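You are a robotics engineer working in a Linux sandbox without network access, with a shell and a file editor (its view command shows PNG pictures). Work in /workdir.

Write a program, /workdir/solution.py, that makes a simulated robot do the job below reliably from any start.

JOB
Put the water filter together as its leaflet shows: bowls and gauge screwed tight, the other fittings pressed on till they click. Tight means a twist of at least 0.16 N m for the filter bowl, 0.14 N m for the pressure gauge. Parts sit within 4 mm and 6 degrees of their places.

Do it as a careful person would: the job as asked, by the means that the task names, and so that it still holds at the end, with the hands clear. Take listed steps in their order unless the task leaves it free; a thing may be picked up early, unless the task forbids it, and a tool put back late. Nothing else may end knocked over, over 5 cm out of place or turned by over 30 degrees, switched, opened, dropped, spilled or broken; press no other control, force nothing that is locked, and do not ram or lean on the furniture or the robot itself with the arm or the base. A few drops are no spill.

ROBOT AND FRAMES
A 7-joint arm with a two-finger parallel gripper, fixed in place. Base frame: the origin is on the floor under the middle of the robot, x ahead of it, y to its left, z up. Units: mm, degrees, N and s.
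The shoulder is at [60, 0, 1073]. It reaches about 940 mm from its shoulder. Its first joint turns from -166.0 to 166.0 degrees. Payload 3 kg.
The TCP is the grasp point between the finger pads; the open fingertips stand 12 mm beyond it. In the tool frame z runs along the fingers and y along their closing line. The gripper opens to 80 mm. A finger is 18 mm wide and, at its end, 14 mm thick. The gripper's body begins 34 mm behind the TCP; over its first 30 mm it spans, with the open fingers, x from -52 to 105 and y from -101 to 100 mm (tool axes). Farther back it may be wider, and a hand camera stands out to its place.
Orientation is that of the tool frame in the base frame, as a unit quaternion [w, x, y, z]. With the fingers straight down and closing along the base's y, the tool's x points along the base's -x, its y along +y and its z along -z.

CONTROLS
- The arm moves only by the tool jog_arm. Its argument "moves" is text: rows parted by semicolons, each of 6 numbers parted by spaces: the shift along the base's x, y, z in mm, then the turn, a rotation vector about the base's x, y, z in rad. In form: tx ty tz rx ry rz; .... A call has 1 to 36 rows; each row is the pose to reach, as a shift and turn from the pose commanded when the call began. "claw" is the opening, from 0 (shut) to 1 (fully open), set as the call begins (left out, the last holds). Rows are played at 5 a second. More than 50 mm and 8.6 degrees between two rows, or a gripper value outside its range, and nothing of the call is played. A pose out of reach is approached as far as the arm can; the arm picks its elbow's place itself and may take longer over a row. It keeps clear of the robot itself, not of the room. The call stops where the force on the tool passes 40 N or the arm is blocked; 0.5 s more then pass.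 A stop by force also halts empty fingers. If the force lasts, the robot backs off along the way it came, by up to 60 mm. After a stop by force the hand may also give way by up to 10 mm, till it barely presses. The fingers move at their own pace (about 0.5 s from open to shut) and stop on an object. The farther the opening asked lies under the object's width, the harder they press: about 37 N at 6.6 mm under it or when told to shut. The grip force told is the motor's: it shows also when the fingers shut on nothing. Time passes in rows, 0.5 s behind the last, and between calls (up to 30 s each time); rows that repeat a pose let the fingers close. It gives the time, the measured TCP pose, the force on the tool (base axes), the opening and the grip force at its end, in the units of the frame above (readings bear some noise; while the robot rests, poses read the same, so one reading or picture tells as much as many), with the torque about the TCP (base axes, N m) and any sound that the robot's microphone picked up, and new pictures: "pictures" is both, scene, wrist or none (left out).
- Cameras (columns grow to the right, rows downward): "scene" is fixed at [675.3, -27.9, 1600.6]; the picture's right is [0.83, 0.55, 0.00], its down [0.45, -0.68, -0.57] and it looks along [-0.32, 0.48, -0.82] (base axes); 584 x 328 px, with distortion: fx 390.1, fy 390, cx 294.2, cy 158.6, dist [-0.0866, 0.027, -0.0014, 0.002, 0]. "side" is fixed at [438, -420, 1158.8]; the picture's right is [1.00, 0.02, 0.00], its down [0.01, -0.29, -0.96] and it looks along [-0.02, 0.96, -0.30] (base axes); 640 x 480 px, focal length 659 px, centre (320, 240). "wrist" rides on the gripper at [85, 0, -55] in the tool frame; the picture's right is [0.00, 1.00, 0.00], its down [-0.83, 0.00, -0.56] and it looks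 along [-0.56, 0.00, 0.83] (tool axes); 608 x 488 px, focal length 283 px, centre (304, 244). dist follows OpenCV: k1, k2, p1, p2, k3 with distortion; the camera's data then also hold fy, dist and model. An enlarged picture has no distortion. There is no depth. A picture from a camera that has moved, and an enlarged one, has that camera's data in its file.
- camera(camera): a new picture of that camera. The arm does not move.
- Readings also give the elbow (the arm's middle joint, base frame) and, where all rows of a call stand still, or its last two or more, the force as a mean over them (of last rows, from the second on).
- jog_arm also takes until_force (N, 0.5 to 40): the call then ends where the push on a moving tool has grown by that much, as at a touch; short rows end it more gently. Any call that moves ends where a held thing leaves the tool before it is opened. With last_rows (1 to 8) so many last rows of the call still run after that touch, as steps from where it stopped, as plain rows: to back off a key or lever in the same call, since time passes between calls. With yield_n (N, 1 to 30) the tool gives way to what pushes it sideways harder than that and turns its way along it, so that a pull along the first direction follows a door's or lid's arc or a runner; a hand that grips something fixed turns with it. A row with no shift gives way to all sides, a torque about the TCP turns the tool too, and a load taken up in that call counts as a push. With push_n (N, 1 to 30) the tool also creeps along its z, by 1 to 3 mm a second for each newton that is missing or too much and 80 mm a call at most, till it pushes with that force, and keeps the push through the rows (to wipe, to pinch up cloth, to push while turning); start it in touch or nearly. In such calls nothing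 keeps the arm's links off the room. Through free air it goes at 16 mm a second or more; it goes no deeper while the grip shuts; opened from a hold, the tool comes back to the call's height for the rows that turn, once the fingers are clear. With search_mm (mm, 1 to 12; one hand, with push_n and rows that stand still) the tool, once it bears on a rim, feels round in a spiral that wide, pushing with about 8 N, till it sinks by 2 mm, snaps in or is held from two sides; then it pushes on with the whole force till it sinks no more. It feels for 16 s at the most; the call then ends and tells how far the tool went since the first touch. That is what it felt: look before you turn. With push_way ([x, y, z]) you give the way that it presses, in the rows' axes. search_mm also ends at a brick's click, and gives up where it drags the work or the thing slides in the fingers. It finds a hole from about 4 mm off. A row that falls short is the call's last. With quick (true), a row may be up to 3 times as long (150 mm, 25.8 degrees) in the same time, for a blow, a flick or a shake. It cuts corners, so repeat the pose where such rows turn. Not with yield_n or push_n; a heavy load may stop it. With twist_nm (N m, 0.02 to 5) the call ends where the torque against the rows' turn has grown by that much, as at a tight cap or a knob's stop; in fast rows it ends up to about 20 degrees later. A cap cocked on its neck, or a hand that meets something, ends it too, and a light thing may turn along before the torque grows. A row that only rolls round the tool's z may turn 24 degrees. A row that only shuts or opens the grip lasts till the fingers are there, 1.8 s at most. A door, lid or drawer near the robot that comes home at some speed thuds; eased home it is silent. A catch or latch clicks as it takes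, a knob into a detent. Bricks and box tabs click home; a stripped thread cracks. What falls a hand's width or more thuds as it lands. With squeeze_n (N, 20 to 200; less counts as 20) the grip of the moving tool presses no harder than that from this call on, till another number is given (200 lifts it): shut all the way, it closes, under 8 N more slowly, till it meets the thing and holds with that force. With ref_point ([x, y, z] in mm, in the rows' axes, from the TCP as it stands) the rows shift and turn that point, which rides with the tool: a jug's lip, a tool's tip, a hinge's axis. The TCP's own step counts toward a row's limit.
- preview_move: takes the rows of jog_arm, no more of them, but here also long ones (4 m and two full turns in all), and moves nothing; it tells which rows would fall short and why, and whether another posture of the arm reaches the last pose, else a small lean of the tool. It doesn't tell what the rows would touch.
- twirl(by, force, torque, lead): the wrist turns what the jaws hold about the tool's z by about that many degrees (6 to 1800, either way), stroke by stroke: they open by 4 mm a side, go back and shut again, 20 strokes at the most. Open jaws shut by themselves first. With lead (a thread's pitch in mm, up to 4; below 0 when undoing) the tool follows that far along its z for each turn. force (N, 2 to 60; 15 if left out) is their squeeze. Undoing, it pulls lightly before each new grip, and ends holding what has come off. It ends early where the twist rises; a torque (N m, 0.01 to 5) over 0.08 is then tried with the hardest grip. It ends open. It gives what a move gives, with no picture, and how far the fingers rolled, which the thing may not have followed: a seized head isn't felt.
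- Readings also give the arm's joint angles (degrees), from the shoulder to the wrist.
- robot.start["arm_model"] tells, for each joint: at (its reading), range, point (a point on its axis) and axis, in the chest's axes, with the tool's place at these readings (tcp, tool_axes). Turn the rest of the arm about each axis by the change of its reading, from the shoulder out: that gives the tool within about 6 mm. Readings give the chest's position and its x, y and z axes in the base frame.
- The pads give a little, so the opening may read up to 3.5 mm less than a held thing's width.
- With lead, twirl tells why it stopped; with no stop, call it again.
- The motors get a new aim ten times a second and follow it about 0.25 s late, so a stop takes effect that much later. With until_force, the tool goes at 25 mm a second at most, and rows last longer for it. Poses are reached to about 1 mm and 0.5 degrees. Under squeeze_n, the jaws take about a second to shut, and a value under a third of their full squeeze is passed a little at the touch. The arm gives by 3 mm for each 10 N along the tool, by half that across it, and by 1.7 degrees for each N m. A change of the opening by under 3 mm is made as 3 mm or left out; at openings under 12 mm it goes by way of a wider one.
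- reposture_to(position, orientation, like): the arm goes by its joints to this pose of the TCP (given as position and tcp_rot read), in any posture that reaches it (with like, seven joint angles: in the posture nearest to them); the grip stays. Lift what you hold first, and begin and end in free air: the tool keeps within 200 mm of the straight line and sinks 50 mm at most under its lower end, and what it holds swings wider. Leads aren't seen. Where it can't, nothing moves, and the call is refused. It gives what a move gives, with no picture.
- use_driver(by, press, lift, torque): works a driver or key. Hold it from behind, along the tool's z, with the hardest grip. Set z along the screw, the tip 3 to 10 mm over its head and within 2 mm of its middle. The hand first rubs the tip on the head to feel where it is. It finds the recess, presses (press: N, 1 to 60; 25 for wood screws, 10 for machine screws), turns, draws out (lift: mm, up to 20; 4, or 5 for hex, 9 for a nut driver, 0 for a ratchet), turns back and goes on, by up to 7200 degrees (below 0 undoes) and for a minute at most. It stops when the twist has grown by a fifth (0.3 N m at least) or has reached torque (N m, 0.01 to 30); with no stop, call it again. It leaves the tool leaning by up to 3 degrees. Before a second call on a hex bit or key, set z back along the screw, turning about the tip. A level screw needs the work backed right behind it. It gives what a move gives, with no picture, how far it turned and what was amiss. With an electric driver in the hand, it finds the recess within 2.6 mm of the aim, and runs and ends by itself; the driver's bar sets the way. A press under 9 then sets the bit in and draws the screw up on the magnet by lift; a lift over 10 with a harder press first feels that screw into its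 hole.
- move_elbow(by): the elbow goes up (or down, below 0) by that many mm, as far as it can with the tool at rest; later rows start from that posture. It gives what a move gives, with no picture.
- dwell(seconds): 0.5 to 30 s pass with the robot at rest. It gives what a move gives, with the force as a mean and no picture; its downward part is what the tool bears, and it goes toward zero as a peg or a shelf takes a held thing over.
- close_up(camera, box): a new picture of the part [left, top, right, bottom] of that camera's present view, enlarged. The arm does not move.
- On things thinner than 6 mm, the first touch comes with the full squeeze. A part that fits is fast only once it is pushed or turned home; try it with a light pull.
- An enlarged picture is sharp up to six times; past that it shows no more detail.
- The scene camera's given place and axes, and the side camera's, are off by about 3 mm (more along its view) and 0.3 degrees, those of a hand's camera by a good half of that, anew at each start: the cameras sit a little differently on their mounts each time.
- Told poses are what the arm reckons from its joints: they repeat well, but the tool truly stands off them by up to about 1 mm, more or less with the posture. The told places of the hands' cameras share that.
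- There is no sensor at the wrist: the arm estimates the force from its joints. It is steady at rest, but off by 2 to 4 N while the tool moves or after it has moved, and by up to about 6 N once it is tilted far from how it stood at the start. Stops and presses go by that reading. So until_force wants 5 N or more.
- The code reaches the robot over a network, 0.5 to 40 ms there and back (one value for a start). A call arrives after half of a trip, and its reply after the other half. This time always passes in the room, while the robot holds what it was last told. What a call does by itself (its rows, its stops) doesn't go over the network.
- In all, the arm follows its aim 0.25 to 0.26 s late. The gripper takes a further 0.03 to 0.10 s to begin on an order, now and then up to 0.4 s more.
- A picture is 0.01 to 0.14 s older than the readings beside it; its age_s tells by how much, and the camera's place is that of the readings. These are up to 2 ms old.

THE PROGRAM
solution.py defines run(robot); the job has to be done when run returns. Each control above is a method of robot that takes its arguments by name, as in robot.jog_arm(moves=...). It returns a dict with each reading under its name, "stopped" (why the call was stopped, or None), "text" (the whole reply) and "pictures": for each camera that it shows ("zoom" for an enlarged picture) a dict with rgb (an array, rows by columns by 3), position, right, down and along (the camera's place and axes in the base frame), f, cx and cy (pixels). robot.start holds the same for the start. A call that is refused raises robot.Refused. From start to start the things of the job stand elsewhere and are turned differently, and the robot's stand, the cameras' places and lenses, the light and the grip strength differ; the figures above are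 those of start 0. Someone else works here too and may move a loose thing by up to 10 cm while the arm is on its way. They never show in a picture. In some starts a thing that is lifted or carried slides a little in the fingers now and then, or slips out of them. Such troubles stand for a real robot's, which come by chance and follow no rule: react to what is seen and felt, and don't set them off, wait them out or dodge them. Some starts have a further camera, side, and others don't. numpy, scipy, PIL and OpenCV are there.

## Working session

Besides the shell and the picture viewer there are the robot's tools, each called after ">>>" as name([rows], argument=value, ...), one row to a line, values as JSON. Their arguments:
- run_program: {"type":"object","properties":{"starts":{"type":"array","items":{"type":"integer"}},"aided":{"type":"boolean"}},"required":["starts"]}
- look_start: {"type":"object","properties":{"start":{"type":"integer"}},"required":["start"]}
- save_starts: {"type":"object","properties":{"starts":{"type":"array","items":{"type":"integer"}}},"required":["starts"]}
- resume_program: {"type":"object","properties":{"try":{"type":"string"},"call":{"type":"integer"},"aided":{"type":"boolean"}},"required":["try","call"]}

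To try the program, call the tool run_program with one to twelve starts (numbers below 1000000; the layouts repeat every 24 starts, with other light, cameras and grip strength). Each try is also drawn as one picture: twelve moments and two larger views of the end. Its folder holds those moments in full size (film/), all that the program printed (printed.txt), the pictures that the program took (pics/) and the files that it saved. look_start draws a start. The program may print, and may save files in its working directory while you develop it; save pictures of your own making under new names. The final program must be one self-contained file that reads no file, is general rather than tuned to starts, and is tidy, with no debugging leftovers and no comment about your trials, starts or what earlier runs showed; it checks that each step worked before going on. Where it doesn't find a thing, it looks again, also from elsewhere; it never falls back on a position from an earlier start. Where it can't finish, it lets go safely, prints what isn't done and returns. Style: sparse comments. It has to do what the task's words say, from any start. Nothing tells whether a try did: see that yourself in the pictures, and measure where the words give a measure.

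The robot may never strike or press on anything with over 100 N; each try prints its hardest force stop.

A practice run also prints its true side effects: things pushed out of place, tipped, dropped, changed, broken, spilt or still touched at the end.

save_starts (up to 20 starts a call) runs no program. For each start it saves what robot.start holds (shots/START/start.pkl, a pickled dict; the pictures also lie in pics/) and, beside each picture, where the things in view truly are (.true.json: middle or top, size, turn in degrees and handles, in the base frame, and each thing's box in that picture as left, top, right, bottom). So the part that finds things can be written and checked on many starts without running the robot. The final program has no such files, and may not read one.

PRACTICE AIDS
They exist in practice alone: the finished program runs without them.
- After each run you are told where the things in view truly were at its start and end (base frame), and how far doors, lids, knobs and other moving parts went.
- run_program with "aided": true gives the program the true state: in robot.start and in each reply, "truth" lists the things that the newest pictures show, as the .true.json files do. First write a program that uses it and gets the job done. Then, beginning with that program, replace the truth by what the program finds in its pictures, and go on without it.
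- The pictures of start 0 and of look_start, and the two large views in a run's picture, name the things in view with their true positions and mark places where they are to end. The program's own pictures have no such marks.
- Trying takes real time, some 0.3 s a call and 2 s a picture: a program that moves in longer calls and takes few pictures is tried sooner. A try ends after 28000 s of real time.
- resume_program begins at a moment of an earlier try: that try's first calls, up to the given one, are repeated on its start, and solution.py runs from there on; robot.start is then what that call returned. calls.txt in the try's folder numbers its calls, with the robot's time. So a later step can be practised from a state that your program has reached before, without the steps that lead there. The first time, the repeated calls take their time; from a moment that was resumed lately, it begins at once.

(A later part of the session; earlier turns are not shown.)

```bash
cd /workdir && cat prog/h_job.py
```

```text
# ---------------------------------------------------------------- the job

ON_POST = (0.7, 0.7, 4, 0.5, 0.5, 5)
FAST = (0.7, 0.7, 0.5, 0.5, 0.5, 10)
SURVEY = np.array([(-70, 230), (-70, -190), (-130, 10)])


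class Job:
    def __init__(self, robot):
        self.hand = Hand(robot)
        self.world = World(self.hand.arm)
        self.held = self.placed = self.vantage = None
        self.upset, self.troubles, self.flaws = False, 0, []
        self.chance = np.random.default_rng(0)
        scene = robot.start["pictures"]["scene"]
        eye, along = np.array(scene["position"]), np.array(scene["along"])
        self.search_at = (eye + along * (TABLE - eye[2]) / along[2])[:2]

    def travel(self, goal, floor=40):
        but, load = [], ()
        if self.held:
            but, load = [self.held.thing], apply(inv(self.held.grasp), self.held.thing.kind.skin)
        self.hand.travel(goal, self.world.relief(but), load, floor)

    def look(self):
        view = self.hand.look()
        if self.held:
            self.held.thing.pose = self.hand.pose @ inv(self.held.grasp)
        return view

    def look_down(self, spot):
        camera = self.hand.arm.over(spot, 460) @ turn(Z, 165) @ turn(Y, 34) @ DOWN
        self.travel(camera @ shift(-85, 0, 55), floor=150 if self.held else 300)
        view = self.look()
        if self.held:
            view.fingers += [solid.grown(6) for solid in self.held.thing.solids]
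        return view

    def look_across(self, tool):
        """A picture with the hand at that place, turned a quarter to the easier side."""
        arm = self.hand.arm
        poses = pose(rotation(np.outer((-1, 1), Z) * np.pi / 2) @ tool[:3, :3], tool[:3, 3])
        q, reached = arm.postures(poses)
        self.travel(poses[np.where(reached, arm.strain(q), np.inf).argmin()])
        return self.look()

    def survey(self):
        """Looks over the table from above, from other places after each trouble, and takes stock."""
        hand, world = self.hand, self.world
        jitter = self.chance.normal(0, 40 * np.clip(self.troubles - 1, 0, 2), (4, 2))
        if world.ground is None and not hand.calibrate():
            self.look_down(self.search_at + jitter[3])
            hand.calibrate()
        views = [self.look_down(self.search_at + jitter[3])]
        middle = world.base.pose[:2, 3] if world.find_base(views) else self.search_at
        out = unit(middle - hand.arm.shoulder[:2])
        views += [self.look_down(middle + spot) for spot in (SURVEY + jitter[:3]) @ [out, (-out[1], out[0])]]
        if world.ground is None:
            hand.gains = hand.gains * wood_gains(views, middle)
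            for view in views:
                view.balance(hand.gains)
        if not world.find_base(views):
            raise Trouble("the base isn't to be seen")
        world.take_stock(views, self.held and self.held.thing, thorough=self.troubles > 1)
        missing = [kind.name for kind in PARTS if world.wanted(kind) > 0]
        if missing and self.troubles < 3:
            raise Trouble("not to be seen: " + ", ".join(missing))
        self.search_at = None
        if self.held and self.held.seat:
            self.reroute(straight=self.held.goal == "seat" and self.troubles % 2 == 1)

    def reroute(self, straight):
        move = self.world.route(self.held.thing, self.held.seat, straight, self.held)
        if move.cost < np.inf:
            self.held = move

    def confirm(self, thing, views):
        """Refits a thing. What two surveys have borne out is believed."""
        if self.world.follow(thing, views) is False and thing.doubts < 2:
            raise thing.trouble("isn't where it was")

    def check_room(self, tool, thing):
        points = cloud(shift(z=[2]) @ tool, self.hand.skin())
        if not self.world.relief([thing]).margins(points)[0]:
            raise Trouble(f"no room for the hand at the {thing.kind.name}")

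    def feel_down(self, goal, mm, force, leeway):
        if self.hand.descend(goal, mm, force) > leeway:
            self.world.snags.append(self.hand.pose[:3, 3])
            raise Trouble("something is in the way")

    def hover(self, thing, tool, opening):
        """Brings the hand over a thing, and gives `tool` anew for where the thing is then seen."""
        hand, world = self.hand, self.world
        grasp = inv(thing.pose) @ tool
        hand.open(opening)
        above = shift(z=max(60, Relief(thing.solids).rise(cloud(tool[None], hand.skin()))[0])) @ tool
        views = [self.look_across(above)] if thing.kind is SPOUT else []
        self.travel(above)
        if hand.pose[2, 3] > above[2, 3] + 20:
            self.feel_down(above, 5, 10, 5)
        views.append(self.look())
        if thing.seat:
            self.confirm(world.base, views)
        if not thing.seat or thing.kind is SPOUT:
            self.confirm(thing, views)
        self.check_room(thing.pose @ grasp, thing)
        return thing.pose @ grasp

    def straddle(self, thing, tool, width):
        tool = self.hover(thing, tool, width + GAP)
        if self.hand.descend(tool, 5, 8) > 2:
            raise thing.trouble("doesn't fit between the fingers")
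        return tool

    def grip(self, thing, grip, squeeze=60):
        self.hand.close(20 if thing.kind is SEAL else squeeze)
        if not -grip.give < self.hand.width - grip.width < 3:
            self.hand.open(grip.width + GAP)
            raise thing.trouble("wasn't caught")

    def release(self, thing, grip):
        self.held = None
        self.hand.open(grip.width + GAP)
        if thing.kind is BOWL:
            self.hand.unjam()

    def set_down(self, thing, T):
        """Notes a thing as left on the table, to be looked for there."""
        thing.pose, thing.seat, thing.doubts, self.search_at = T, None, 1, T[:2, 3]

    def set_home(self, thing):
        """Notes a thing as fitted, to be inspected from just above the hand's place."""
        self.placed, self.vantage = thing, inv(self.world.base.pose) @ shift(z=60) @ self.hand.aim

    def take(self, move):
        tool = self.straddle(move.thing, move.source @ move.grasp, move.grip.width)
        if move.grip not in move.thing.kind.grips:
            self.hand.inch_shut()
        self.grip(move.thing, move.grip)
        off = inv(tool) @ self.hand.pose
        move.grasp = move.grasp @ shift(off[0, 3], 0, off[2, 3]) @ turn(Y, np.degrees(rotvec(off[:3, :3])[1]))
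        self.held, move.thing.seat = move, None

    def lower(self, tool):
        """Lowers the held thing onto its post, feeling for that if need be. The spout stops short of its click."""
        hand, seat = self.hand, self.held.seat
        depth, force = (3, 4) if seat.kind is SPOUT else (-2, 10)
        for _ in range(3):
            if hand.descend(shift(z=depth) @ tool, 3, 6) + depth < 4.5:
                return
            found = hand.push(force, search_mm=5)
            if found and seat.is_fast or hand.pose[2, 3] - tool[2, 3] < (seat.lead_in - seat.thread) / 2:
                return
            tool = shift(*(hand.pose - tool)[:2, 3]) @ tool
        # A bowl may hang in its thread by now, so the screwing has to tell.
        if seat.kind is not BOWL:
            raise Trouble(f"the {seat.kind.name} doesn't go on")

    def square_up(self, place):
        """Leaves the spout on its stub and takes it by the level top of its arch, which turns it true to the pads."""
        hand, move = self.hand, self.held
        self.held, move.thing.pose, move.thing.seat = None, place, move.seat
        move.grasp = pose(move.grasp[:3, :3], (22, 0, 144))
        hand.open(move.grip.width + GAP + 4)
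        hand.play(paced([hand.aim, place @ move.grasp], 5, 2) + [place @ move.grasp])
        self.grip(move.thing, move.grip)
        self.held, move.thing.seat = move, None

    def press(self, place):
        """Presses the held thing home, and with the shut fingertips on its top if the pinch doesn't do it."""
        hand, move = self.hand, self.held
        if move.thing.kind is SPOUT and "snap" not in hand.heard:
            self.square_up(place)
        if hand.click():
            return
        self.held, move.thing.pose, move.thing.seat = None, place, move.seat
        hand.open(move.grip.width + GAP)
        hand.rise(40)
        hand.close(20)
        hand.descend(shift(z=-40) @ hand.aim, 3, 6)
        if not hand.click():
            raise move.thing.trouble("doesn't click")

    def deliver(self):
        hand, world, move = self.hand, self.world, self.held
        thing, seat, on_table = move.thing, move.seat, move.goal == "table"
        height = 30 if on_table else seat.lead_in - seat.thread + 10
        base = world.base.pose
        self.travel(shift(z=height) @ move.target @ move.grasp)
        for last in (False, True):
            if not on_table:
                self.confirm(world.base, [self.look()])
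            moved = UPRIGHT if on_table else world.base.pose @ inv(base)
            tool = moved @ move.target @ move.grasp
            self.check_room(tool, thing)
            if last or hand.pose[2, 3] < tool[2, 3] + height + 25:
                break
            self.feel_down(shift(z=height) @ tool, 5, 8, 5)
        hand.heard = ""
        if on_table:
            self.feel_down(shift(z=-3) @ tool, 3, 6, 20)
            self.set_down(thing, move.rest)
        else:
            self.lower(tool)
            if move.goal == "seat" and seat.clicks:
                self.press(moved @ move.rest)
            if move.goal == "seat" and not seat.turns:
                self.set_home(thing)
            thing.pose, thing.seat, thing.turned, thing.doubts = moved @ move.rest, seat, 0, 0
        self.release(thing, move.grip)
        hand.rise(60, back=35 * (move.goal == "stub"))

    def screw(self, thing):
        """Turns a thing down stroke by stroke, slowly near the end, till it resists two grips in a row."""
        hand, seat = self.hand, thing.seat
        cost, first, span, grip = Planner(hand.arm, thing.kind).stroke(
            thing.pose, seat.thread, self.world.relief([thing]))
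        if cost == np.inf:
            raise Trouble(f"no room to turn the {thing.kind.name}")
        first = self.straddle(thing, first, grip.width)
        axis, full, stops, gone = shift(*thing.pose[:3, 3]), 360 * seat.turns, 0, 0

        def helix(degrees, lead):
            depth = seat.thread * (min(thing.turned, full - 60) + lead) / full
            return list(axis @ shift(z=-depth) @ turn(Z, -degrees) @ inv(axis) @ first)

        while stops < 2:
            if thing.turned > 2 * full:
                thing.seat = None
                raise thing.trouble("doesn't tighten")
            if gone:
                self.release(thing, grip)
                hand.play(helix(np.linspace(gone, 0, int(gone / 7.5) + 2)[1:], 0))
            self.grip(thing, grip, 25 if thing.kind is BOWL else 30)
            fast = np.clip(full - 60 - thing.turned, 0, span) * (not stops)
            angles = np.r_[np.arange(0, fast, 7.5), np.arange(fast, span, 1.5), span][1:]
            stopped = hand.play(helix(angles, angles + 60), twist_nm=0.45)
            gone = apart(hand.pose, first)[1]
            stops = (stops + 1 if gone < 10 else 1) if stopped else 0
            thing.turned += gone
        self.set_home(thing)
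        self.release(thing, grip)
        hand.rise(60)

    def inspect(self, thing):
        """Looks whether a thing sits in its place."""
        world, seat = self.world, thing.seat
        if apart(self.hand.pose, world.base.pose @ self.vantage)[0] > 10:
            self.travel(world.base.pose @ self.vantage)
        views = [self.look()]
        self.confirm(world.base, views)
        others, place = world.solids([thing]), world.base.pose @ seat.place
        thing.pose = place
        T, score = best_fit(thing.kind, swivels(thing), views, others, 6, FAST if seat.is_fast else ON_POST, place)
        shown = judge(thing.kind, T, views, others)[2] > 0.3
        self.placed = None
        if shown and not seat.is_fast and (score < 0.2 or T[2, 3] > place[2, 3] + 4):
            thing.pose, thing.seat = T, seat if score >= 0.2 else None
            raise thing.trouble("isn't in its place")
        if score > 0.5 and not thing.kind.is_round and apart(T, place)[1] > 6:
            self.flaws.append(f"{thing.kind.name} (clicked on askew)")
        world.finish(thing)

    def recover(self):
        """Gets the hand clear after a trouble, and has the table surveyed."""
        hand, move = self.hand, self.held
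        self.upset, self.troubles = False, self.troubles + 1
        if self.search_at is None:
            self.search_at = hand.pose[:2, 3]
            hand.arm.mishaps.append(hand.pose)
        hand.stay(3)
        if move and hand.width < move.grip.width - move.grip.give - 1:
            self.held = None
            if move.thing is self.world.base:
                move.thing.pose = move.source
            else:
                self.world.things.remove(move.thing)
        if not self.held:
            hand.open(hand.width + GAP)
        hand.unwind()

    def advance(self):
        world = self.world
        waiting = [thing for thing in world.things if thing.seat and thing.seat.turns]
        if self.upset:
            self.recover()
        elif self.search_at is not None:
            self.survey()
        elif self.held:
            self.deliver()
        elif self.placed:
            self.inspect(self.placed)
        elif waiting:
            self.screw(waiting[0])
        else:
            move = world.next_move()
            if move is None:
                for thing in world.due():
                    thing.doubts += 1
                raise Trouble(f"no way to fit the {world.open_seats()[0].kind.name}")
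            self.take(move)

    def fill_seat(self):
        """Works till one more seat is done, and tells whether that came about."""
        done, self.troubles = len(self.world.done), 0
        for _ in range(60):
            try:
                self.advance()
            except Trouble as trouble:
                print("Looking again:", trouble)
                self.upset = True
            if len(self.world.done) > done or self.troubles > 10:
                break
        return len(self.world.done) > done

    def withdraw(self):
        """Sets down what is still held, and clears the hand."""
        hand = self.hand
        with suppress(Trouble):
            if self.held and self.held.seat:
                self.reroute(straight=False)
                self.deliver()
        with suppress(Trouble):
            if self.held:
                hand.descend(shift(z=TABLE - hand.pose[2, 3]) @ hand.pose, 5, 6)
            hand.open(hand.width + GAP)
            hand.unwind()


def run(robot):
    job = Job(robot)
    while job.world.open_seats() and job.fill_seat():
        pass
    job.withdraw()
    left = job.flaws + [seat.kind.name for seat in SEATS if seat not in job.world.done]
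    print("Not done: " + ", ".join(left) if left else "The filter is put together.")
```

```bash
cd /workdir && cat prog/c_vision.py
```

```text
# ---------------------------------------------------------------- vision

# Bounds on log(red/green), log(blue/green) and the brightest channel.
COLOURS = {
    "red": ((0.6, 2.5), (-0.42, 0.2), (30, 999)),
    "orange": ((0.29, 0.72), (-1.0, -0.41), (65, 999)),
    "yellow": ((-0.03, 0.36), (-2.5, -0.55), (80, 999)),
    "green": ((-2.0, -0.35), (-1.0, -0.15), (25, 999)),
    "blue": ((-1.2, -0.17), (0.24, 1.3), (30, 999)),
    "bluish": ((-1.2, 0.2), (0.12, 1.3), (30, 999)),
    "black": ((-0.12, 0.12), (-0.1, 0.2), (1, 95)),
    "white": ((-0.08, 0.09), (-0.13, 0.1), (125, 999)),
    "steel": ((-0.1, 0.1), (-0.1, 0.14), (55, 999)),
    "clear": ((-0.25, 0.11), (-0.1, 0.3), (50, 999)),
    "pad": ((-0.15, 0.15), (-0.15, 0.2), (1, 100)),
    "dark": ((-3, 3), (-3, 3), (1, 45)),
    "mirror": ((-3, 3), (-3, 3), (1, 999)),
}
RESTING = (30, 30, 0.001, 0.001, 0.001, 30)
PERCHED = (30, 30, 3, 0.001, 0.001, 30)
TUMBLED = (30, 30, 10, 20, 20, 30)
CELL = 12
CELLS = np.insert((np.indices((201, 201)).T - 100.0) * CELL, 2, TABLE, -1)
WOOD = np.array([89, 68.5, 54])


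def shades(rgb):
    logs = np.log(rgb + 4)
    return np.stack([logs[..., 0] - logs[..., 1], logs[..., 2] - logs[..., 1], 0.4 * largest(logs)], -1)


def limits(colour):
    red, blue, bright = COLOURS[colour]
    return np.array([red, blue, 0.4 * np.log(np.add(bright, 4))], np.float32).T


def likeness(shade, bounds):
    beyond = largest(np.maximum(bounds[..., 0, :] - shade, shade - bounds[..., 1, :]))
    return np.clip(1 - beyond / 0.1, 0, 1)


class View:
    """A picture, with its camera and the fingers that stand in it."""

    def __init__(self, picture, tool, opening, offset, gains):
        self.raw = cv2.GaussianBlur(np.asarray(picture["rgb"], np.float32), (0, 0), 0.6)
        self.axes = np.array([picture["right"], picture["down"], picture["along"]], float)
        self.eye = np.array(picture["position"], float) + tool[:3, :3] @ offset
        self.f, self.centre = picture["f"], np.array([picture["cx"], picture["cy"]]) - 0.5
        self.size = np.array(self.raw.shape[1::-1])
        self.tool = tool
        self.fingers = [solid.moved(tool).grown(1.5) for solid in fingers(opening) + [PALM]]
        self.balance(gains)

    def balance(self, gains):
        """Corrects the colours by the gains of the table's cells, and overexposed ones by the gains far off."""
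        rays = self.rays(np.indices(self.size).T)
        spots = self.eye[:2] + rays[..., :2] * (TABLE - self.eye[2]) / np.minimum(rays[..., 2:], -0.1)
        cells = np.float32((spots - CELLS[0, 0, :2]) / CELL)
        gain = cv2.remap(np.float32(gains), cells, None, cv2.INTER_LINEAR, borderMode=cv2.BORDER_REPLICATE)
        burnt = np.clip((self.raw.max(-1, keepdims=True) - 150) / 80, 0, 1)
        self.rgb = self.raw * (gain + burnt * (np.float32(gains[0, 0]) - gain))

    def project(self, points):
        local = (points - self.eye) @ self.axes.T
        depth = np.maximum(local[..., 2], 1)
        return self.centre + self.f * local[..., :2] / depth[..., None], depth

    def rays(self, pixels):
        return unit((pixels - self.centre) / self.f @ self.axes[:2] + self.axes[2])

    def within(self, pixels):
        return ((pixels > 3) & (pixels < self.size - 4)).all(-1)

    def sample(self, pixels):
        flat = np.clip(pixels, -1, self.size).astype(np.float32).reshape(-1, 2)
        rows = np.resize(flat, (len(flat) // 1000 + 1, 1000, 2))
        rgb = cv2.remap(self.rgb, rows, None, cv2.INTER_LINEAR, borderMode=cv2.BORDER_REPLICATE)
        return rgb.reshape(-1, 3)[:len(flat)].reshape(pixels.shape[:-1] + (3,))


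def outline(solids, edges, poses, eye, n):
    """Points on the outline as seen from the eye, their outward ways, lengths and colours."""
    eye = apply(inv(poses), eye[None])
    steps = (np.arange(n) + 0.5) / n * 2 - 1
    pieces = []
    for solid in solids:
        if not (solid.colour and solid.is_round):
            continue
        radius, _, half = solid.half
        axis, middle = solid.frame[:3, 2], solid.frame[:3, 3]
        height = ((eye - middle) @ axis)[..., None]
        aside = eye - middle - height * axis + 1e-6 * solid.frame[:3, 0]
        front = unit(aside)
        side = np.cross(axis, front)
        limb = np.arccos(np.minimum(1, radius / norm(aside, axis=-1, keepdims=True)))
        for end in (-1, 1):
            out = np.cos(limb) * front + end * np.sin(limb) * side
            if half > 1:
                pieces.append((middle + radius * out + half * steps[:, None] * axis, axis, out,
                               2 * half / n * (limb > 0), solid.colour))
            if solid.rims:
                facing = end * height > half
                arc = np.where(facing, np.pi - limb, limb)
                around = arc * steps[:, None] + np.pi * facing
                out = np.cos(around) * front + np.sin(around) * side
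                along = np.cross(axis, out)
                point = middle + radius * out + end * half * axis
                away = radius * out + end * half * axis
                pieces.append((point, along, away, 2 * arc * radius / n, solid.colour))
    for start, end, out, colour in edges:
        pieces.append(((start + end) / 2 + steps[:, None] * (end - start) / 2, unit(end - start), out,
                       norm(end - start) / n, colour))
    points, along, out, length = (
        np.concatenate([np.broadcast_to(piece[k], (len(poses), n, 3)) for piece in pieces], 1) for k in range(4))
    across = np.cross(along, unit(points - eye))
    length = length[..., 0] * np.sqrt(dot(across, across))
    across = unit(across) * np.sign(dot(across, out))[..., None]
    colours = np.repeat([piece[4] for piece in pieces], n)
    return apply(poses, points), across @ poses[:, :3, :3].transpose(0, 2, 1), length, colours


def bounds_of(colours):
    names, index = np.unique(colours, return_inverse=True)
    return np.array([limits(name) for name in names])[index]


def agreement(view, points, outward, bounds, slack):
    """How well each point lies between the thing's colour and another, from 0 to 1."""
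    inner, outer = (shades(view.sample(view.project(points + side * slack * outward)[0])) for side in (-1, 1))
    contrast = np.minimum(1, norm(inner - outer, axis=-1) / 0.16)
    # Green and blue are the only colours that the table and the base never take on.
    strictness = np.where(bounds[..., 1, 0] < 0, 0.9, 0.35)
    return likeness(inner, bounds) * contrast * (1 - strictness * likeness(outer, bounds))


def seen_outline(kind, T, view, others, n=20):
    """The part of the outline that nothing hides and that has no like colour behind it."""
    solids = sum(kind.looks(T), [])
    points, outward, length, colours = outline(solids, kind.edges, T[None], view.eye, n)
    points, outward, length = points[0], outward[0], length[0]
    pixels, depth = view.project(points)
    seen = view.within(pixels) & (length > 1e-3)
    aside = outward * np.maximum(0.8, 1.5 * depth / view.f)[:, None]
    rays = np.stack([points, points + aside, points - aside]) - view.eye
    own = [solid.moved(T) for solid in solids]
    for solid in own + others:
        middle = solid.frame[:3, 3] - view.eye
        if norm(np.cross(unit(rays[1]), middle), axis=1).min() < norm(solid.half) + 3:
            entry = solid.entry(view.eye, rays)
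            seen &= entry[0] > 1 - (1.2 if solid in own else 2.5) / depth
            if solid not in own:
                seen &= (entry[1] > 1 - 3 / depth) & ((entry[2] == np.inf) | (colours != solid.colour))
            seen &= (entry[1] == np.inf) | (colours != solid.colour)
    return points[seen], outward[seen], length[seen], colours[seen]


def find_edges(view, points, outward, colours, reach):
    """For each point the plane through the eye and the nearest fitting edge, and its weight."""
    pixels, depth = view.project(points)
    rays = unit(points - view.eye)
    along = unit(view.project(points + 0.1 * np.cross(rays, outward))[0] - pixels)
    normal = along[:, ::-1] * [1, -1]
    normal *= np.sign((normal * (view.project(points + 0.1 * outward)[0] - pixels)).sum(1, keepdims=True))
    spread = np.maximum(reach * view.f / depth, 1.5)[:, None]
    span = int(min(1.6 * spread.max(), 60)) + 4
    steps = np.arange(-span, span + 1)
    profile = view.sample(pixels[:, None] + steps[:, None] * normal[:, None])
    like = likeness(shades(profile), bounds_of(colours)[:, None])
    change = norm(profile[:, 3:-1] - profile[:, 1:-3], axis=-1) / (profile[:, 2:-2].max(-1) + 40)
    slope = norm(profile[:, 3:-1] - profile[:, 1:-3], axis=-1)
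    merit = np.minimum(change, 0.15 + 0.2 * change) * (0.1 + like[:, :-4]) * (1 - 0.6 * like[:, 4:])
    merit[:, 1:-1] *= (slope[:, 1:-1] >= slope[:, :-2]) & (slope[:, 1:-1] >= slope[:, 2:])
    merit *= np.exp(-(steps[2:-2] / spread) ** 2)
    best = merit[:, 1:-1].argmax(1) + 1
    rows = np.arange(len(best))
    before, at, after = (slope[rows, best + k] for k in (-1, 0, 1))
    offset = steps[best + 2] + np.clip(0.5 * (after - before) / (2 * at - before - after + 1e-6), -0.5, 0.5)
    found = pixels + offset[:, None] * normal
    planes = unit(np.cross(view.rays(found), view.rays(found + along)))
    return planes, np.minimum(1, merit[rows, best] / 0.1)


def fit(kind, T, views, others, reach, spread=RESTING, frame=None):
    """Moves the pose onto the edges in the views, by about `spread` (mm, degrees) in `frame`."""
    if frame is None:
        frame = shift(*Thing(kind, T).middle)
    stiffness = np.diag(1 / (np.array(spread) * np.repeat([1, np.pi / 180], 3)) ** 2)
    local, move = inv(frame) @ T, np.zeros(6)
    stiffness[3:, 3:] += 1e6 * kind.is_round * np.outer(local[:3, 2], local[:3, 2])
    for scale in (1, 0.6, 0.3, 0.15):
        data = []
        for view in views:
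            points, outward, length, colours = seen_outline(kind, T, view, others + view.fingers)
            if len(points):
                planes, weight = find_edges(view, points, outward, colours, reach * scale)
                pixel = view.project(points)[1] / view.f
                data.append((apply(inv(T), points), planes @ frame[:3, :3], planes @ (view.eye - frame[:3, 3]),
                             pixel, weight * np.minimum(1, length / pixel / 3)))
        if not data:
            break
        points, planes, level, pixel, weight = map(np.concatenate, zip(*data))
        for _ in range(4):
            arms = apply(pose(rotation(move[3:]), np.zeros(3)) @ local, points)
            miss = level - ((arms + move[:3]) * planes).sum(1)
            J = np.hstack([planes, np.cross(arms, planes)])
            trust = weight / (1 + (miss / np.maximum(0.6 * pixel, reach * scale / 3)) ** 2) / (0.8 * pixel) ** 2
            move += np.linalg.solve(J.T * trust @ J + stiffness, J.T @ (trust * miss) - stiffness @ move)
        T = frame @ pose(rotation(move[3:]), move[:3]) @ local
    return T


def judge(kind, T, views, others):
    """How well the views bear the pose out (0 to 1), and the length and the share of outline that they show."""
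    good = total = share = 0.0
    for view in views:
        points, outward, length, colours = seen_outline(kind, T, view, others + view.fingers)
        if len(points):
            slack = np.maximum(1.2, 1.6 * view.project(points)[1] / view.f)[:, None]
            good += length @ agreement(view, points, outward, bounds_of(colours), slack)
            total += length.sum()
            share += length.sum() / outline(sum(kind.looks(T), []), kind.edges, T[None], view.eye, 4)[2].sum()
    return good / (total + 10), total, share


def best_fit(kind, starts, views, others, *how):
    """The best of the fits from several starts, and its score."""
    fits = [fit(kind, T, views, others, *how) for T in starts]
    return max(((T, judge(kind, T, views, others)[0]) for T in fits), key=lambda entry: entry[1])


def rough_scores(kind, poses, view, n):
    """How well the view shows the marks in each pose, by n points on each piece of outline."""
    scores = []
    for batch in np.array_split(poses, len(poses) // 500 + 1):
        points, outward, length, colours = outline(kind.looks(poses[0])[0], kind.edges, batch, view.eye, n)
        good = agreement(view, points, outward, bounds_of(colours), kind.slack)
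        shown = length * view.within(view.project(points)[0])
        scores.append((good * shown).sum(1) / np.maximum(shown.sum(1), 0.6 * length.sum(1)))
    return np.concatenate(scores)


def guesses(kind, rest, view, others, region):
    """Likely poses of a thing that rests this way, from the patches of its colour."""
    marks = kind.looks(rest)[0]
    anchor = apply(rest, marks[0].frame[:3, 3])
    level = TABLE + anchor[2]
    pixel = max(view.eye[2] - level, 60) / view.f
    like = likeness(shades(view.rgb), limits(marks[0].colour))
    near, wide = (cv2.GaussianBlur(like, (0, 0), min(30, k * marks[0].half[0] / pixel)) for k in (0.6, 1.8))
    stands_out = near - 0.8 * wide
    step = max(1, round(kind.slack / pixel))
    pixels = np.argwhere(near[::step, ::step] > 0.015)[:, ::-1] * step
    pixels = pixels[np.argsort(-stands_out[pixels[:, 1], pixels[:, 0]])]
    rays = view.rays(pixels)
    distance = (level - view.eye[2]) / np.minimum(rays[:, 2], -1e-3)
    spots = view.eye + rays * distance[:, None]
    free = region(spots[:, :2])
    for solid in others + view.fingers:
        if solid.colour != "clear":
            free[free] = solid.entry(view.eye, rays[free]) > distance[free] + 3
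    count = 1 if kind.is_round and abs(rest[2, 2]) > 0.9 else kind.headings
    spots = spots[free][:max(8000, 30000 // count)]
    turned = turn(Z, np.arange(count) * 360 / count) @ shift(*-anchor) @ rest
    alike = apply(turned, [mark.frame[:3, 3] for mark in marks if mark.colour == marks[0].colour])
    merit = np.zeros((len(spots), count))
    for way, mark in np.ndindex(alike.shape[:2]):
        column, row = np.clip(view.project(spots + alike[way, mark])[0].round(), 0, view.size - 1).astype(int).T
        merit[:, way] += stands_out[row, column] * ((mark == 0) + 1 / alike.shape[1])
    spot, way = np.unravel_index(np.argsort(-merit, None)[:max(30000, 1000 * count)], merit.shape)
    poses = shift(*spots[spot].T) @ turned[way]
    for n, keep in ((2, 1500), (8, 300)):
        if len(poses):
            poses = poses[np.argsort(-rough_scores(kind, poses, view, n))[:keep]]
    return poses


def overlaps(thing, others):
    """Whether the thing would stand inside another. It may stand on a block or around a post."""
    core = np.array([apply(s.frame, [(0, 0, -0.6 * s.half[2]), (0, 0, 0), (0, 0, 0.6 * s.half[2])])
                     for s in thing.solids[:2]]).reshape(-1, 3)
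    grow = min(thing.kind.solids[0].half[0], 15) / 2
    sizes = (0.8 * s.half + grow if s.colour and s.half[2] > 1 else s.half * (not s.is_round) for s in others)
    return any((np.abs(apply(inv(s.frame), core)) < size).all(1).any() for s, size in zip(others, sizes))


def candidates(kind, rests, count, views, others, region):
    """The likeliest distinct poses for each way of resting, with their rough scores in the two best views."""
    for rest in rests:
        poses = np.concatenate([guesses(kind, rest, view, others, region) for view in views])
        if not len(poses):
            continue
        scores = np.sort([rough_scores(kind, poses, view, 8) for view in views], 0)[-2:].mean(0)
        middles = apply(poses, kind.middle[None])[:, 0]
        for _ in range(count):
            if scores.max() > 0.15:
                best = scores.argmax()
                yield poses[best], scores[best]
                alike = np.trace(poses[:, :3, :3] @ poses[best, :3, :3].T, axis1=1, axis2=2) > 2.5
                scores[alike & (norm(middles - middles[best], axis=1) < 4 * kind.slack)] = 0


def detect(kind, count, views, others, region, hints=(), thorough=False):
    """Up to `count` things of a kind that the views show in a region of the table, the surest first."""
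    starts = [(T, RESTING, 0) for T in hints]
    starts += [(T, RESTING, 0) for T, _ in candidates(kind, kind.rests, count + 3, views, others, region)]
    for rests, spread, handicap in ((kind.perches, PERCHED, 0.05), (kind.tumbles, TUMBLED, 0.12)) * thorough:
        odd = sorted(candidates(kind, rests, 2, views, others, region), key=lambda entry: -entry[1])
        starts += [(T, spread, handicap) for T, _ in odd[:len(rests)]]
    least, rated = kind.sure - 0.1 * (thorough or len(hints) > 0), []
    for start, spread, handicap in starts:
        T = fit(kind, start, views, others, 2 * kind.slack, spread)
        if max(apart(T, start)) > 2:
            T = fit(kind, T, views, others, 2 * kind.slack, spread)
        score, length, _ = judge(kind, T, views, others)
        if score - handicap > least and apply(T, kind.skin)[:, 2].min() > TABLE - 4:
            rated.append(((score - handicap - least + 0.05) * length, Thing(kind, T)))
    found = []
    for _, thing in sorted(rated, key=lambda entry: -entry[0]):
        if len(found) < count and not overlaps(thing, others + [s for t in found for s in t.solids]):
            found.append(thing)
    return found


def wood_gains(views, middle):
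    """For each cell of the table the gains that undo the light there, as told by the wood's colour."""
    pixels = [view.project(CELLS)[0] for view in views]
    casts = np.log(np.array([view.sample(p) + 1 for view, p in zip(views, pixels)]) / WOOD)
    # Sunlight makes the wood brighter and warmer, but leaves these two blends of the channels alone.
    blends = casts @ np.array([(18, -26, 8), (0, 5.6, -8)]).T
    seen = np.array([view.within(p) for view, p in zip(views, pixels)])
    near = seen & (np.abs(blends[..., 0]) < 1.8) & (norm(CELLS[..., :2] - middle, axis=-1) < 250)
    wood = seen & (norm(blends - np.median(blends[near], 0), axis=-1) < 1)
    wood = wood * cv2.GaussianBlur(wood.mean(0), (0, 0), 1.2) ** 3
    cast = usual = np.median(casts[near], 0)
    for _ in range(3):
        weight = wood / (1 + (norm(casts - cast, axis=-1) / 0.3) ** 2)
        sums = (weight[..., None] * np.insert(casts - usual, 3, 1, -1)).sum(0)
        sums = cv2.GaussianBlur(sums, (0, 0), 2.5) + 0.1 * cv2.GaussianBlur(sums, (0, 0), 8)
        cast = usual + sums[..., :3] / (sums[..., 3:] + 0.005)
    # Paler things than wood gain less in brightness.
    return np.exp(0.4 * (cast - usual).mean(-1, keepdims=True) - cast)


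def white_gain(view, opening):
    """The gains that make the fingers' white a neutral grey."""
    spots = [(8.7, side * (opening / 2 + 12), z) for side in (-1, 1) for z in np.arange(-3, 6)]
    return 165 / np.median(view.sample(view.project(apply(view.tool, spots))[0]), 0).reshape(1, 1, 3)


def camera_offset(view, opening):
    """How far the camera stands off its told place (tool axes), from the edges of the pads."""
    lines = [((8.7, 9.5, -5), (8.7, 9.5, 6), Y), ((-7, 8.2, -6.2), (7, 8.2, -6.2), Y),
             ((8.7, 1.5, 9.3), (8.7, 7, 9.3), Z), ((-8.7, 1.5, -6.2), (-8.7, 7, -6.2), -X)]
    edges = [((np.array(a) + Y * opening / 2) * mirror, (np.array(b) + Y * opening / 2) * mirror, out * mirror, "pad")
             for a, b, out in lines for mirror in ((1, 1, 1), (1, -1, 1))]
    pads = Kind("pads", [], edges=edges)
    view.fingers = []
    T = view.tool
    for reach in (4, 1):
        T = fit(pads, T, [view], [], reach, (10, 10, 10, 0.01, 0.01, 0.01), T)
    return (inv(T) @ view.tool)[:3, 3], judge(pads, T, [view], [])[0]
```

```bash
cd /workdir && cat prog/d_arm.py prog/e_plan.py prog/f_hand.py
```

```text
# ---------------------------------------------------------------- the arm

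class Arm:
    """The arm's kinematics, for many postures (in rad) at once."""

    def __init__(self, start):
        model = start["arm_model"]
        self.at = np.radians(model["at"])
        self.low, self.high = np.radians(model["range"]).T + np.radians([[4], [-4]])
        self.low[3] = np.radians(38)
        self.axes = unit(np.array(model["axis"], float))
        self.points = np.array(model["point"], float) + start["chest position"]
        self.shoulder = self.points[1]
        self.mishaps = []
        self.tool = np.eye(4)
        self.tool = inv(self.forward(np.radians([start["joint angles"]]))[0][0]) @ tool_pose(start)

    def over(self, spot, height):
        """A frame in easy reach at that height over the table near the spot, its x away from the shoulder."""
        out = spot - self.shoulder[:2]
        return shift(*self.shoulder[:2], TABLE + height) @ turn(Z, heading(out)) @ shift(np.clip(norm(out), 450, 680))

    def forward(self, q):
        """The tool's poses, and the joints' points and axes."""
        R, t = np.tile(np.eye(3), (len(q), 1, 1)), np.zeros((len(q), 3))
        points, axes = [], []
        for point, axis, change in zip(self.points, self.axes, (q - self.at).T[..., None, None]):
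            points.append(R @ point + t)
            axes.append(R @ axis)
            K = np.cross(np.eye(3), axis)
            R = R @ (np.eye(3) + np.sin(change) * K + (1 - np.cos(change)) * (K @ K))
            t = points[-1] - R @ point
        return pose(R, t) @ self.tool, np.stack(points, 1), np.stack(axes, 1)

    def postures(self, tools):
        """Elbow-up postures for these tool poses, and which of them get there."""
        wrist = tools[:, :3, 3] - 207 * tools[:, :3, 2] - self.shoulder
        q = np.tile(np.radians([0, 20, 0, 110, 0, 50, 0]), (len(tools), 1))
        q[:, 0] = np.arctan2(wrist[:, 1], wrist[:, 0])
        R = (inv(self.forward(q)[0]) @ tools)[:, :3, :3]
        middle = (self.low[6] + self.high[6]) / 2
        roll = np.arctan2(R[:, 1, 0] - R[:, 0, 1], R[:, 0, 0] + R[:, 1, 1])
        q[:, 6] = (roll - middle + np.pi) % (2 * np.pi) - np.pi + middle
        for _ in range(12):
            now, points, axes = self.forward(q)
            off = np.cross(now[:, :3, :3], tools[:, :3, :3], axis=1).sum(2) / 2
            miss = np.hstack([(tools[:, :3, 3] - now[:, :3, 3]) / 300, off])
            J = np.concatenate([np.cross(axes, now[:, None, :3, 3] - points) / 300, axes], 2)
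            J[:, 2] = 0
            move = (J @ np.linalg.solve(J.transpose(0, 2, 1) @ J + 1e-3 * np.eye(6), miss[..., None]))[..., 0]
            q = np.clip(q + move / np.maximum(1, 1.5 * np.abs(move).max(1, keepdims=True)), self.low, self.high)
        return q, norm(miss, axis=1) < 0.004

    def strain(self, q):
        """A cost for joints near their limits and for a wrist that is nearly straight."""
        room = np.degrees(np.minimum(q - self.low, self.high - q))
        return (2 * np.clip(1 - room / [20, 20, 20, 25, 20, 55, 25], 0, 1) ** 2).sum(1) + (
            np.clip(np.degrees(np.abs(q[:, 4])) / 45 - 1, 0, 2) ** 2)
# ---------------------------------------------------------------- planning

FINGER_SKIN = skin(fingers(2), 7)
HAND_SKIN = np.concatenate([skin(HAND, 14), skin([post(55, -260, -165)], 28)])
LINK_SKIN = 70 * unit(np.array([(x, y, z) for x in (-1, 0, 1) for y in (-1, 0, 1) for z in (-1, 0)], float))
GAP = 10
TILTS = np.arange(-24, 24) * 7.5


def finger_skin(opening):
    return FINGER_SKIN + np.sign(FINGER_SKIN) * Y * (np.asarray(opening)[..., None, None] / 2 - 1)


def cloud(poses, points):
    """Points under each of the poses, as x, y and z of shape (poses, points)."""
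    poses = np.float32(poses)
    return np.moveaxis(poses[:, :3, :3] @ np.float32(points).swapaxes(-1, -2) + poses[:, :3, 3:], 1, 0)


class Relief:
    """The solids seen from above, grown by margins of 1.5, 3, 4.5, 7.5, 12 and 18 mm."""
    CELL = 1.5

    def __init__(self, solids):
        spans = np.array([s.frame[:2, 3] + np.outer((-1, 1), np.abs(s.frame[:2, :3]) @ s.half) for s in solids])
        self.corner = np.float32(spans.min((0, 1)) - 25)
        self.size = ((spans.max((0, 1)) + 25 - self.corner) / self.CELL).astype(int).tolist()
        top = np.zeros(self.size, np.float32)
        for solid, ((i, j), (k, m)) in zip(solids, ((spans - self.corner) / self.CELL).astype(int)):
            spots = self.corner + (np.moveaxis(np.mgrid[i:k + 1, j:m + 1], 0, -1) + 0.5) * self.CELL
            heights = 2000 - solid.entry(np.insert(spots, 2, 2000, -1), -Z)
            top[i:k + 1, j:m + 1] = np.maximum(top[i:k + 1, j:m + 1], heights)
        self.layers = []
        for cells in (1, 1, 1, 2, 3, 4):
            disc = np.uint8(np.hypot(*np.ogrid[-cells:cells + 1, -cells:cells + 1]) < cells + 0.3)
            top = cv2.dilate(top, disc) + 0.6 * cells * self.CELL
            self.layers.append(top)

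    def cells(self, points):
        i, j = (np.clip((points[k] - self.corner[k]) / self.CELL, 0, self.size[k] - 1).astype(np.int32) for k in (0, 1))
        return i * self.size[1] + j

    def margins(self, points):
        """How many of the margins each row of a cloud keeps."""
        cells, kept = self.cells(points), np.full(len(points[2]), len(self.layers))
        close = points[2] <= self.layers[-1].take(cells)
        rows, cells, heights = close.nonzero()[0], cells[close], points[2][close]
        for count, layer in reversed(list(enumerate(self.layers))):
            kept[rows[heights <= layer.take(cells)]] = count
        return kept

    def rise(self, points):
        """How far each row of a cloud has to rise to keep the widest margin."""
        return (np.maximum(self.layers[-1].take(self.cells(points)), TABLE) - points[2]).max(-1)


@dataclass(eq=False)
class Move:
    """A thing is taken at `source` and let go at `target`, to end at `rest`; `grasp` is the tool in its frame.

    The goal is "seat", "stub" or "table".
    """
    thing: Thing
    seat: Seat
    goal: str
    rest: np.ndarray
    source: np.ndarray
    target: np.ndarray
    grasp: np.ndarray
    grip: Grip
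    cost: float


def makeshift_grips(thing):
    """Level grips across a thing at any heading. It may turn as the fingers close."""
    points, grips = apply(thing.pose, skin(thing.kind.solids, 3)), []
    for solid in thing.solids:
        radius, _, half = solid.half
        spare = max(half - radius, 0)
        for along in np.linspace(-spare, spare, int(spare / 7) + 1 if half > 3 else 0):
            spot = apply(solid.frame, along * Z)
            spot[2] = max(spot[2], max(points[:, 2].min(), TABLE) + 7.5)
            for way, aside in product(range(0, 360, 15), (-5, 0, 5)):
                frame = shift(*spot) @ turn(Z, way) @ shift(aside)
                x, y, _ = apply(inv(frame), points).T
                y = y[(np.abs(x) < 11) & (np.abs(y) < 45)]
                if np.ptp(y) < 80 - GAP:
                    skew = max(np.ptp(y) - 2 * radius, 0)
                    cost = skew / 1.5 + np.ptp(y) / 10 + abs(aside) / 5 + norm(spot - thing.middle) / 30
                    frame = inv(thing.pose) @ frame @ shift(y=(y.min() + y.max()) / 2)
                    grips.append(Grip(frame, np.ptp(y), cost, give=np.ptp(y) - 5))
    return grips


class Planner:
    """Chooses how to take and place the things of one kind, coming from above."""

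    def __init__(self, arm, kind, held=None):
        self.arm, self.kind, self.held = arm, kind, held
        series = [(grip, grip.frame @ turn(Y, TILTS) @ DOWN @ shift(z=-back),
                   grip.cost + (back > 3) * (0.5 if grip.width < 45 else 2))
                  for grip in kind.grips for back in (3, 7)]
        if held:
            series.append((held.grip, held.grasp @ turn(Y, TILTS), 0))
        choices = [(grip, grasp, cost) for grip, grasps, cost in series for grasp in grasps]
        self.grips, self.grasps, self.prior = map(np.array, zip(*choices))
        self.widths = np.array([grip.width for grip in self.grips])

    def costs(self, tools, openings, T, relief, among=True):
        """The cost of each tool pose at the thing that stands at T, and the postures."""
        lean, slope = angle(tools[..., :3, 2], -Z), np.abs(90 - angle(tools[..., :3, 1], Z))
        openings = np.broadcast_to(openings, lean.shape)
        live = np.nonzero((lean < 92) & (slope < 20) & among)
        cost, q = np.full(lean.shape, np.inf), np.zeros(lean.shape + (7,))
        own = Relief(Thing(self.kind, T).solids)
        for batch in np.array_split(np.transpose(live), len(live[0]) // 200 + 1):
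            batch = tuple(batch.T)
            cost[batch] = self.crowding(tools[batch], openings[batch], relief, own)
        live = cost < np.inf
        q[live], reached = self.arm.postures(tools[live])
        joints = self.arm.forward(q[live])[1]
        links = np.concatenate([joints[:, 4:5] + share * (joints[:, 3:4] - joints[:, 4:5]) + LINK_SKIN
                                for share in (0, 0.2, 0.4)], 1)
        cost[live] += np.where(reached & (relief.rise(links.transpose(2, 0, 1)) < 0), self.arm.strain(q[live]), np.inf)
        for mishap in self.arm.mishaps:
            cost += 2 * ((norm(tools[..., :2, 3] - mishap[:2, 3], axis=-1) < 25)
                         & (np.abs(tools[..., :3, :3] - mishap[:3, :3]).max((-1, -2)) < 0.2))
        return cost + (lean / 45) ** 2 + (slope / 10) ** 2, q

    def crowding(self, tools, openings, relief, own):
        tips = cloud(tools, finger_skin(openings))
        cost = np.array([np.inf, 6, 2, 0.7, 0.2, 0, 0])[relief.margins(tips)]
        # A finger has room under the spout's arch.
        cost[(own.margins(tips) == 0) & (self.kind is not SPOUT) | (tips[2].min(1) < TABLE + 1.5)] = np.inf
        free = cost < np.inf
        body = cloud(tools[free], HAND_SKIN)
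        cost[free] += (np.array([np.inf, np.inf, np.inf, 3, 1, 0.3, 0])[relief.margins(body)]
                       + np.array([np.inf, np.inf, 2, 0.5, 0, 0, 0])[own.margins(body)]
                       + np.interp(body[2].min(1) - TABLE, (4, 15), (2, 0), left=np.inf))
        return cost

    def options(self, T, relief, among=True):
        """For each grasp of the thing at T its least cost, and the equivalent pose that has it."""
        poses = T @ self.kind.symmetries
        cost = self.costs(poses[:, None] @ self.grasps, self.widths + GAP, T, relief, among)[0]
        return cost.min(0), poses[cost.argmin(0)]

    def ease(self, T, relief):
        """The cost of the best grasp of the thing at T."""
        cost = (self.options(T, relief, self.prior < 0.1)[0] + self.prior).min()
        return cost if cost < 2 else (self.options(T, relief)[0] + self.prior).min()

    def askew(self, cost, poses):
        """The options when a squat thing may also be left leaning a little, to right itself."""
        index, steps = np.arange(len(cost)), np.arange(-3, 4)[:, None]
        other = index - index % len(TILTS) + (index + steps) % len(TILTS)
        total = cost[other] + np.array([4, 1, 0.5, 0])[3 - np.abs(steps)]
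        other = other[total.argmin(0), index]
        return total.min(0), poses[other] @ self.grasps[other] @ inv(self.grasps)

    def move(self, thing, seat, goal, relief, stops=(), straight=True):
        """The first move of the cheapest way to the goal, straight or by some of the stops (name, pose)."""
        if self.held:
            take, sources = np.full(len(self.grasps), np.inf), np.broadcast_to(thing.pose, self.grasps.shape)
            take[-len(TILTS) // 2] = 0
        else:
            take, sources = self.options(thing.pose, relief)
        exact = np.array([grip.exact for grip in self.grips])
        finish, targets = self.options(goal, relief, exact & (bool(stops) | (take < np.inf)))
        finish += (angle((targets @ self.grasps)[:, :3, 2], -Z) / 35) ** 2
        ways = [(finish if straight else finish + np.inf, targets, ("seat" if seat else "table", goal))]
        if stops:
            leave = [self.options(T, relief) for _, T in stops]
            arrive = [self.askew(*option) if name == "table" and self.kind.is_squat else option
                      for (name, _), option in zip(stops, leave)]
            leave_cost, arrive_cost = (np.array([cost for cost, _ in side]) for side in (leave, arrive))
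            onward = finish if straight else np.minimum(finish, 20)
            for _ in range(4):
                through = arrive_cost + (leave_cost + self.prior + onward).min(1, keepdims=True) + 3
                onward = np.minimum(onward, through.min(0))
            ways += zip(through, (poses for _, poses in arrive), stops)
        total = take + self.prior + np.array([way[0] for way in ways])
        way, k = np.unravel_index(total.argmin(), total.shape)
        return Move(thing, seat, *ways[way][2], sources[k], ways[way][1][k], self.grasps[k], self.grips[k],
                    total[way, k])

    def stroke(self, T, depth, relief):
        """The best grasp for screwing the thing at T down: cost, first tool pose, degrees and grip."""
        step = 7.5
        tools = (T @ turn(Z, -np.arange(48) * step))[:, None] @ self.grasps
        steep = angle(self.grasps[:, :3, 2], -Z) < 50
        (high, q), (low, _) = (self.costs(level @ tools, self.widths + GAP, level @ T, relief, steep)
                               for level in shift(z=[0, -depth]))
        cost = worst = np.maximum(high, low) + self.prior
        best = (np.inf, None, 0, None)
        for n in range(1, 17):
            wraps = np.abs(np.roll(q[..., 6], -n, 0) - np.roll(q[..., 6], 1 - n, 0)) > 1
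            worst = np.maximum(worst, np.where(wraps, np.inf, np.roll(cost, -n, 0)))
            first, k = np.unravel_index(worst.argmin(), worst.shape)
            total = worst[first, k] + 20 / n
            if total < best[0]:
                best = (total, tools[first, k], n * step, self.grips[k])
        return best
# ---------------------------------------------------------------- moving and looking

def paced(path, mm, degrees):
    """Poses along a path, no farther apart than that."""
    path = np.array(path)
    far, turned = apart(path[1:], path[:-1])
    along = np.r_[0, np.cumsum(np.maximum(far / mm, turned / degrees) + 1e-6)]
    marks = np.linspace(0, along[-1], int(along[-1] + 1.99))[1:]
    return list(pose(Slerp(along, Rotation.from_matrix(path[:, :3, :3]))(marks).as_matrix(),
                     np.stack([np.interp(marks, along, path[:, k, 3]) for k in range(3)], 1)))


class Hand:
    def __init__(self, robot):
        self.robot, self.reading, self.arm = robot, robot.start, Arm(robot.start)
        self.aim, self.offset, self.gains, self.heard = self.pose, np.zeros(3), np.ones((1, 1, 3)), ""

    @property
    def pose(self):
        return tool_pose(self.reading)

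    @property
    def width(self):
        return self.reading["width"]

    def call(self, control, **arguments):
        try:
            self.reading = {**self.reading, **getattr(self.robot, control)(**arguments)}
        except self.robot.Refused as refusal:
            raise Trouble(f"refused: {refusal}") from None
        self.heard += "".join(line for line in self.reading["text"].splitlines() if "heard" in line)
        return self.reading["stopped"]

    def moves(self, poses):
        """The poses as rows, with turns that count on past half a circle."""
        rows, last = [], np.zeros(3)
        for T in poses:
            short = rotvec(T[:3, :3] @ self.aim[:3, :3].T)
            last = min(short, short - 2 * np.pi * unit(short), key=lambda vector: norm(vector - last))
            rows.append(" ".join(f"{value:.4f}" for value in (*(T - self.aim)[:3, 3], *last)))
        return "; ".join(rows)

    def can_play(self, poses):
        self.call("preview_move", moves=self.moves(poses[::-1 - len(poses) // 36][::-1]))
        return "fall short" not in self.reading["text"]

    def play(self, poses, **options):
        """Goes through the poses, one a row. Tells whether a touch, twist or search that was asked for ended it."""
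        while poses:
            poses = paced([self.aim, poses[0]], 48, 8.4)[:-1] + poses
            rows, poses = poses[:36], poses[36:]
            stopped = self.call("jog_arm", moves=self.moves(rows), **options)
            far, turned = apart(self.pose, rows[-1])
            # Under a load the arm stands off its aim and comes back to it later.
            adrift = (far > 1.2 or turned > 1) and not options.keys() & {"claw", "twist_nm"}
            self.aim = self.pose if stopped or adrift else rows[-1]
            if "push_n" in options:
                return "two sides" in (stopped or "")
            if stopped and "asked" in stopped:
                return True
            if stopped:
                raise Trouble(stopped)
            if "out of reach" in self.reading["text"] and (far > 4 or turned > 3):
                raise FellShort("the arm fell short")
        return False

    def rise(self, mm, back=0):
        """Backs off along the fingers, then rises."""
        clear = self.aim @ shift(z=-back)
        self.play(paced([self.aim, clear, shift(z=mm) @ clear], 20, 7))

    def unwind(self):
        """Rises as far as the joints allow, and takes a plain posture high over the table."""
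        with suppress(FellShort):
            self.rise(max(0, TABLE + 330 - self.aim[2, 3]))
        goals = self.arm.over(self.aim[:2, 3], 380) @ turn(Z, [-60, 0, 60, 120, 180]) @ DOWN
        postures = np.degrees(self.arm.postures(goals)[0])
        for k in np.argsort(np.abs(postures[:, 6] - self.reading["joint angles"][6])):
            with suppress(Trouble):
                self.call("reposture_to", position=goals[k, :3, 3].tolist(), like=postures[k].tolist(),
                          orientation=np.roll(Rotation.from_matrix(goals[k, :3, :3]).as_quat(), 1).tolist())
                break
        self.aim = self.pose

    def descend(self, goal, mm, force):
        """Goes across to stand over the goal, then down. Tells how high above it a touch ended that."""
        above = shift(z=self.aim[2, 3] - goal[2, 3]) @ goal
        touched = self.play(paced([self.aim, above], 5, 2) + paced([above, goal], mm, 2), until_force=force)
        return self.pose[2, 3] - goal[2, 3] if touched else 0

    def stay(self, rows, **options):
        self.play([self.aim] * rows, **options)

    def open(self, opening):
        self.stay(1, claw=min(opening, 80) / 80)

    def unjam(self):
        """An open pad may still cling to a bowl's wall. A dip feels that, and a twist under load undoes it."""
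        home, claw = self.aim, self.width / 80
        for twist in (14, 17, 20, 20):
            before = self.reading["ft_force"][2]
            self.play([shift(z=-5) @ home] * 2, claw=claw)
            if self.reading["ft_force"][2] < before + 7.5:
                return
            with suppress(Trouble):
                swing = turn(Y, twist * np.sin(np.linspace(0, 2 * np.pi, 36)))
                self.play(list(shift(z=-10) @ home @ swing), claw=claw)
            self.play(paced([self.aim, home], 5, 3) + [home], claw=claw)

    def inch_shut(self):
        """Closes in small steps, so that a thing that is met askew swings round gently."""
        for opening in np.arange(self.width - 3, 11, -3):
            self.open(opening)
            if self.width > opening + 2.5:
                return

    def close(self, squeeze):
        self.stay(4, claw=0, squeeze_n=squeeze)

    def push(self, force, rows=8, **options):
        return self.play([self.aim] * rows, push_n=force, push_way=[0, 0, -1], **options)

    def click(self):
        """Presses down harder and harder, and tells whether a click came."""
        for force in (10, 17, 24, 30):
            if "snap" not in self.heard:
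                self.push(force)
        # Past the greatest push_n, the arm's own spring adds some 3 N for each mm.
        with suppress(Trouble):
            for _ in range(4):
                if "snap" not in self.heard and norm(self.reading["ft_force"]) < 37:
                    self.play([shift(z=-1) @ self.aim] * 5)
        self.push(2, rows=5)
        return "snap" in self.heard

    def skin(self, load=()):
        return np.concatenate([HAND_SKIN, finger_skin(self.width), np.reshape(load, (-1, 3))])

    def way_to(self, goal, relief, load, floor):
        """A way to the goal, or to as far above it as keeps off the relief and `floor` mm over the table."""
        posture = self.arm.postures(goal[None])[0][0]
        now = np.radians(self.reading["joint angles"])
        path = self.arm.forward(np.linspace(now, posture, int(np.abs(posture - now).max() / 0.02) + 2))[0]
        path[0], path[-1] = self.aim, goal
        points = cloud(path, self.skin(load))
        rise = np.maximum(relief.rise(points) + 10, TABLE + floor - points[2].min(1))
        level = maximum_filter1d(path[:, 2, 3] + np.maximum(rise, 0), 7)
        path[:, 2, 3] = np.minimum(np.maximum.accumulate(level), np.maximum.accumulate(level[::-1])[::-1])
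        return paced([self.aim, path[0]], 30, 7) + [path[0]] + paced(path, 40, 7)

    def travel(self, *whither):
        if not self.can_play(self.way_to(*whither)):
            self.unwind()
        self.play(self.way_to(*whither))

    def look(self, box=None):
        self.stay(2, pictures="none" if box else "wrist")
        if box:
            self.call("close_up", camera="wrist", box=box)
        picture = self.reading["pictures"]["zoom" if box else "wrist"]
        return View(picture, self.pose, self.width, self.offset, self.gains)

    def calibrate(self):
        """Takes the camera's colour cast and its true place from the open fingers."""
        self.open(80)
        self.gains = np.ones((1, 1, 3))
        view = self.look([114, 250, 494, 488])
        self.gains = white_gain(view, self.width)
        view.balance(self.gains)
        offset, score = camera_offset(view, self.width)
        if score > 0.5:
            self.offset = self.offset + offset
        return score > 0.5
```

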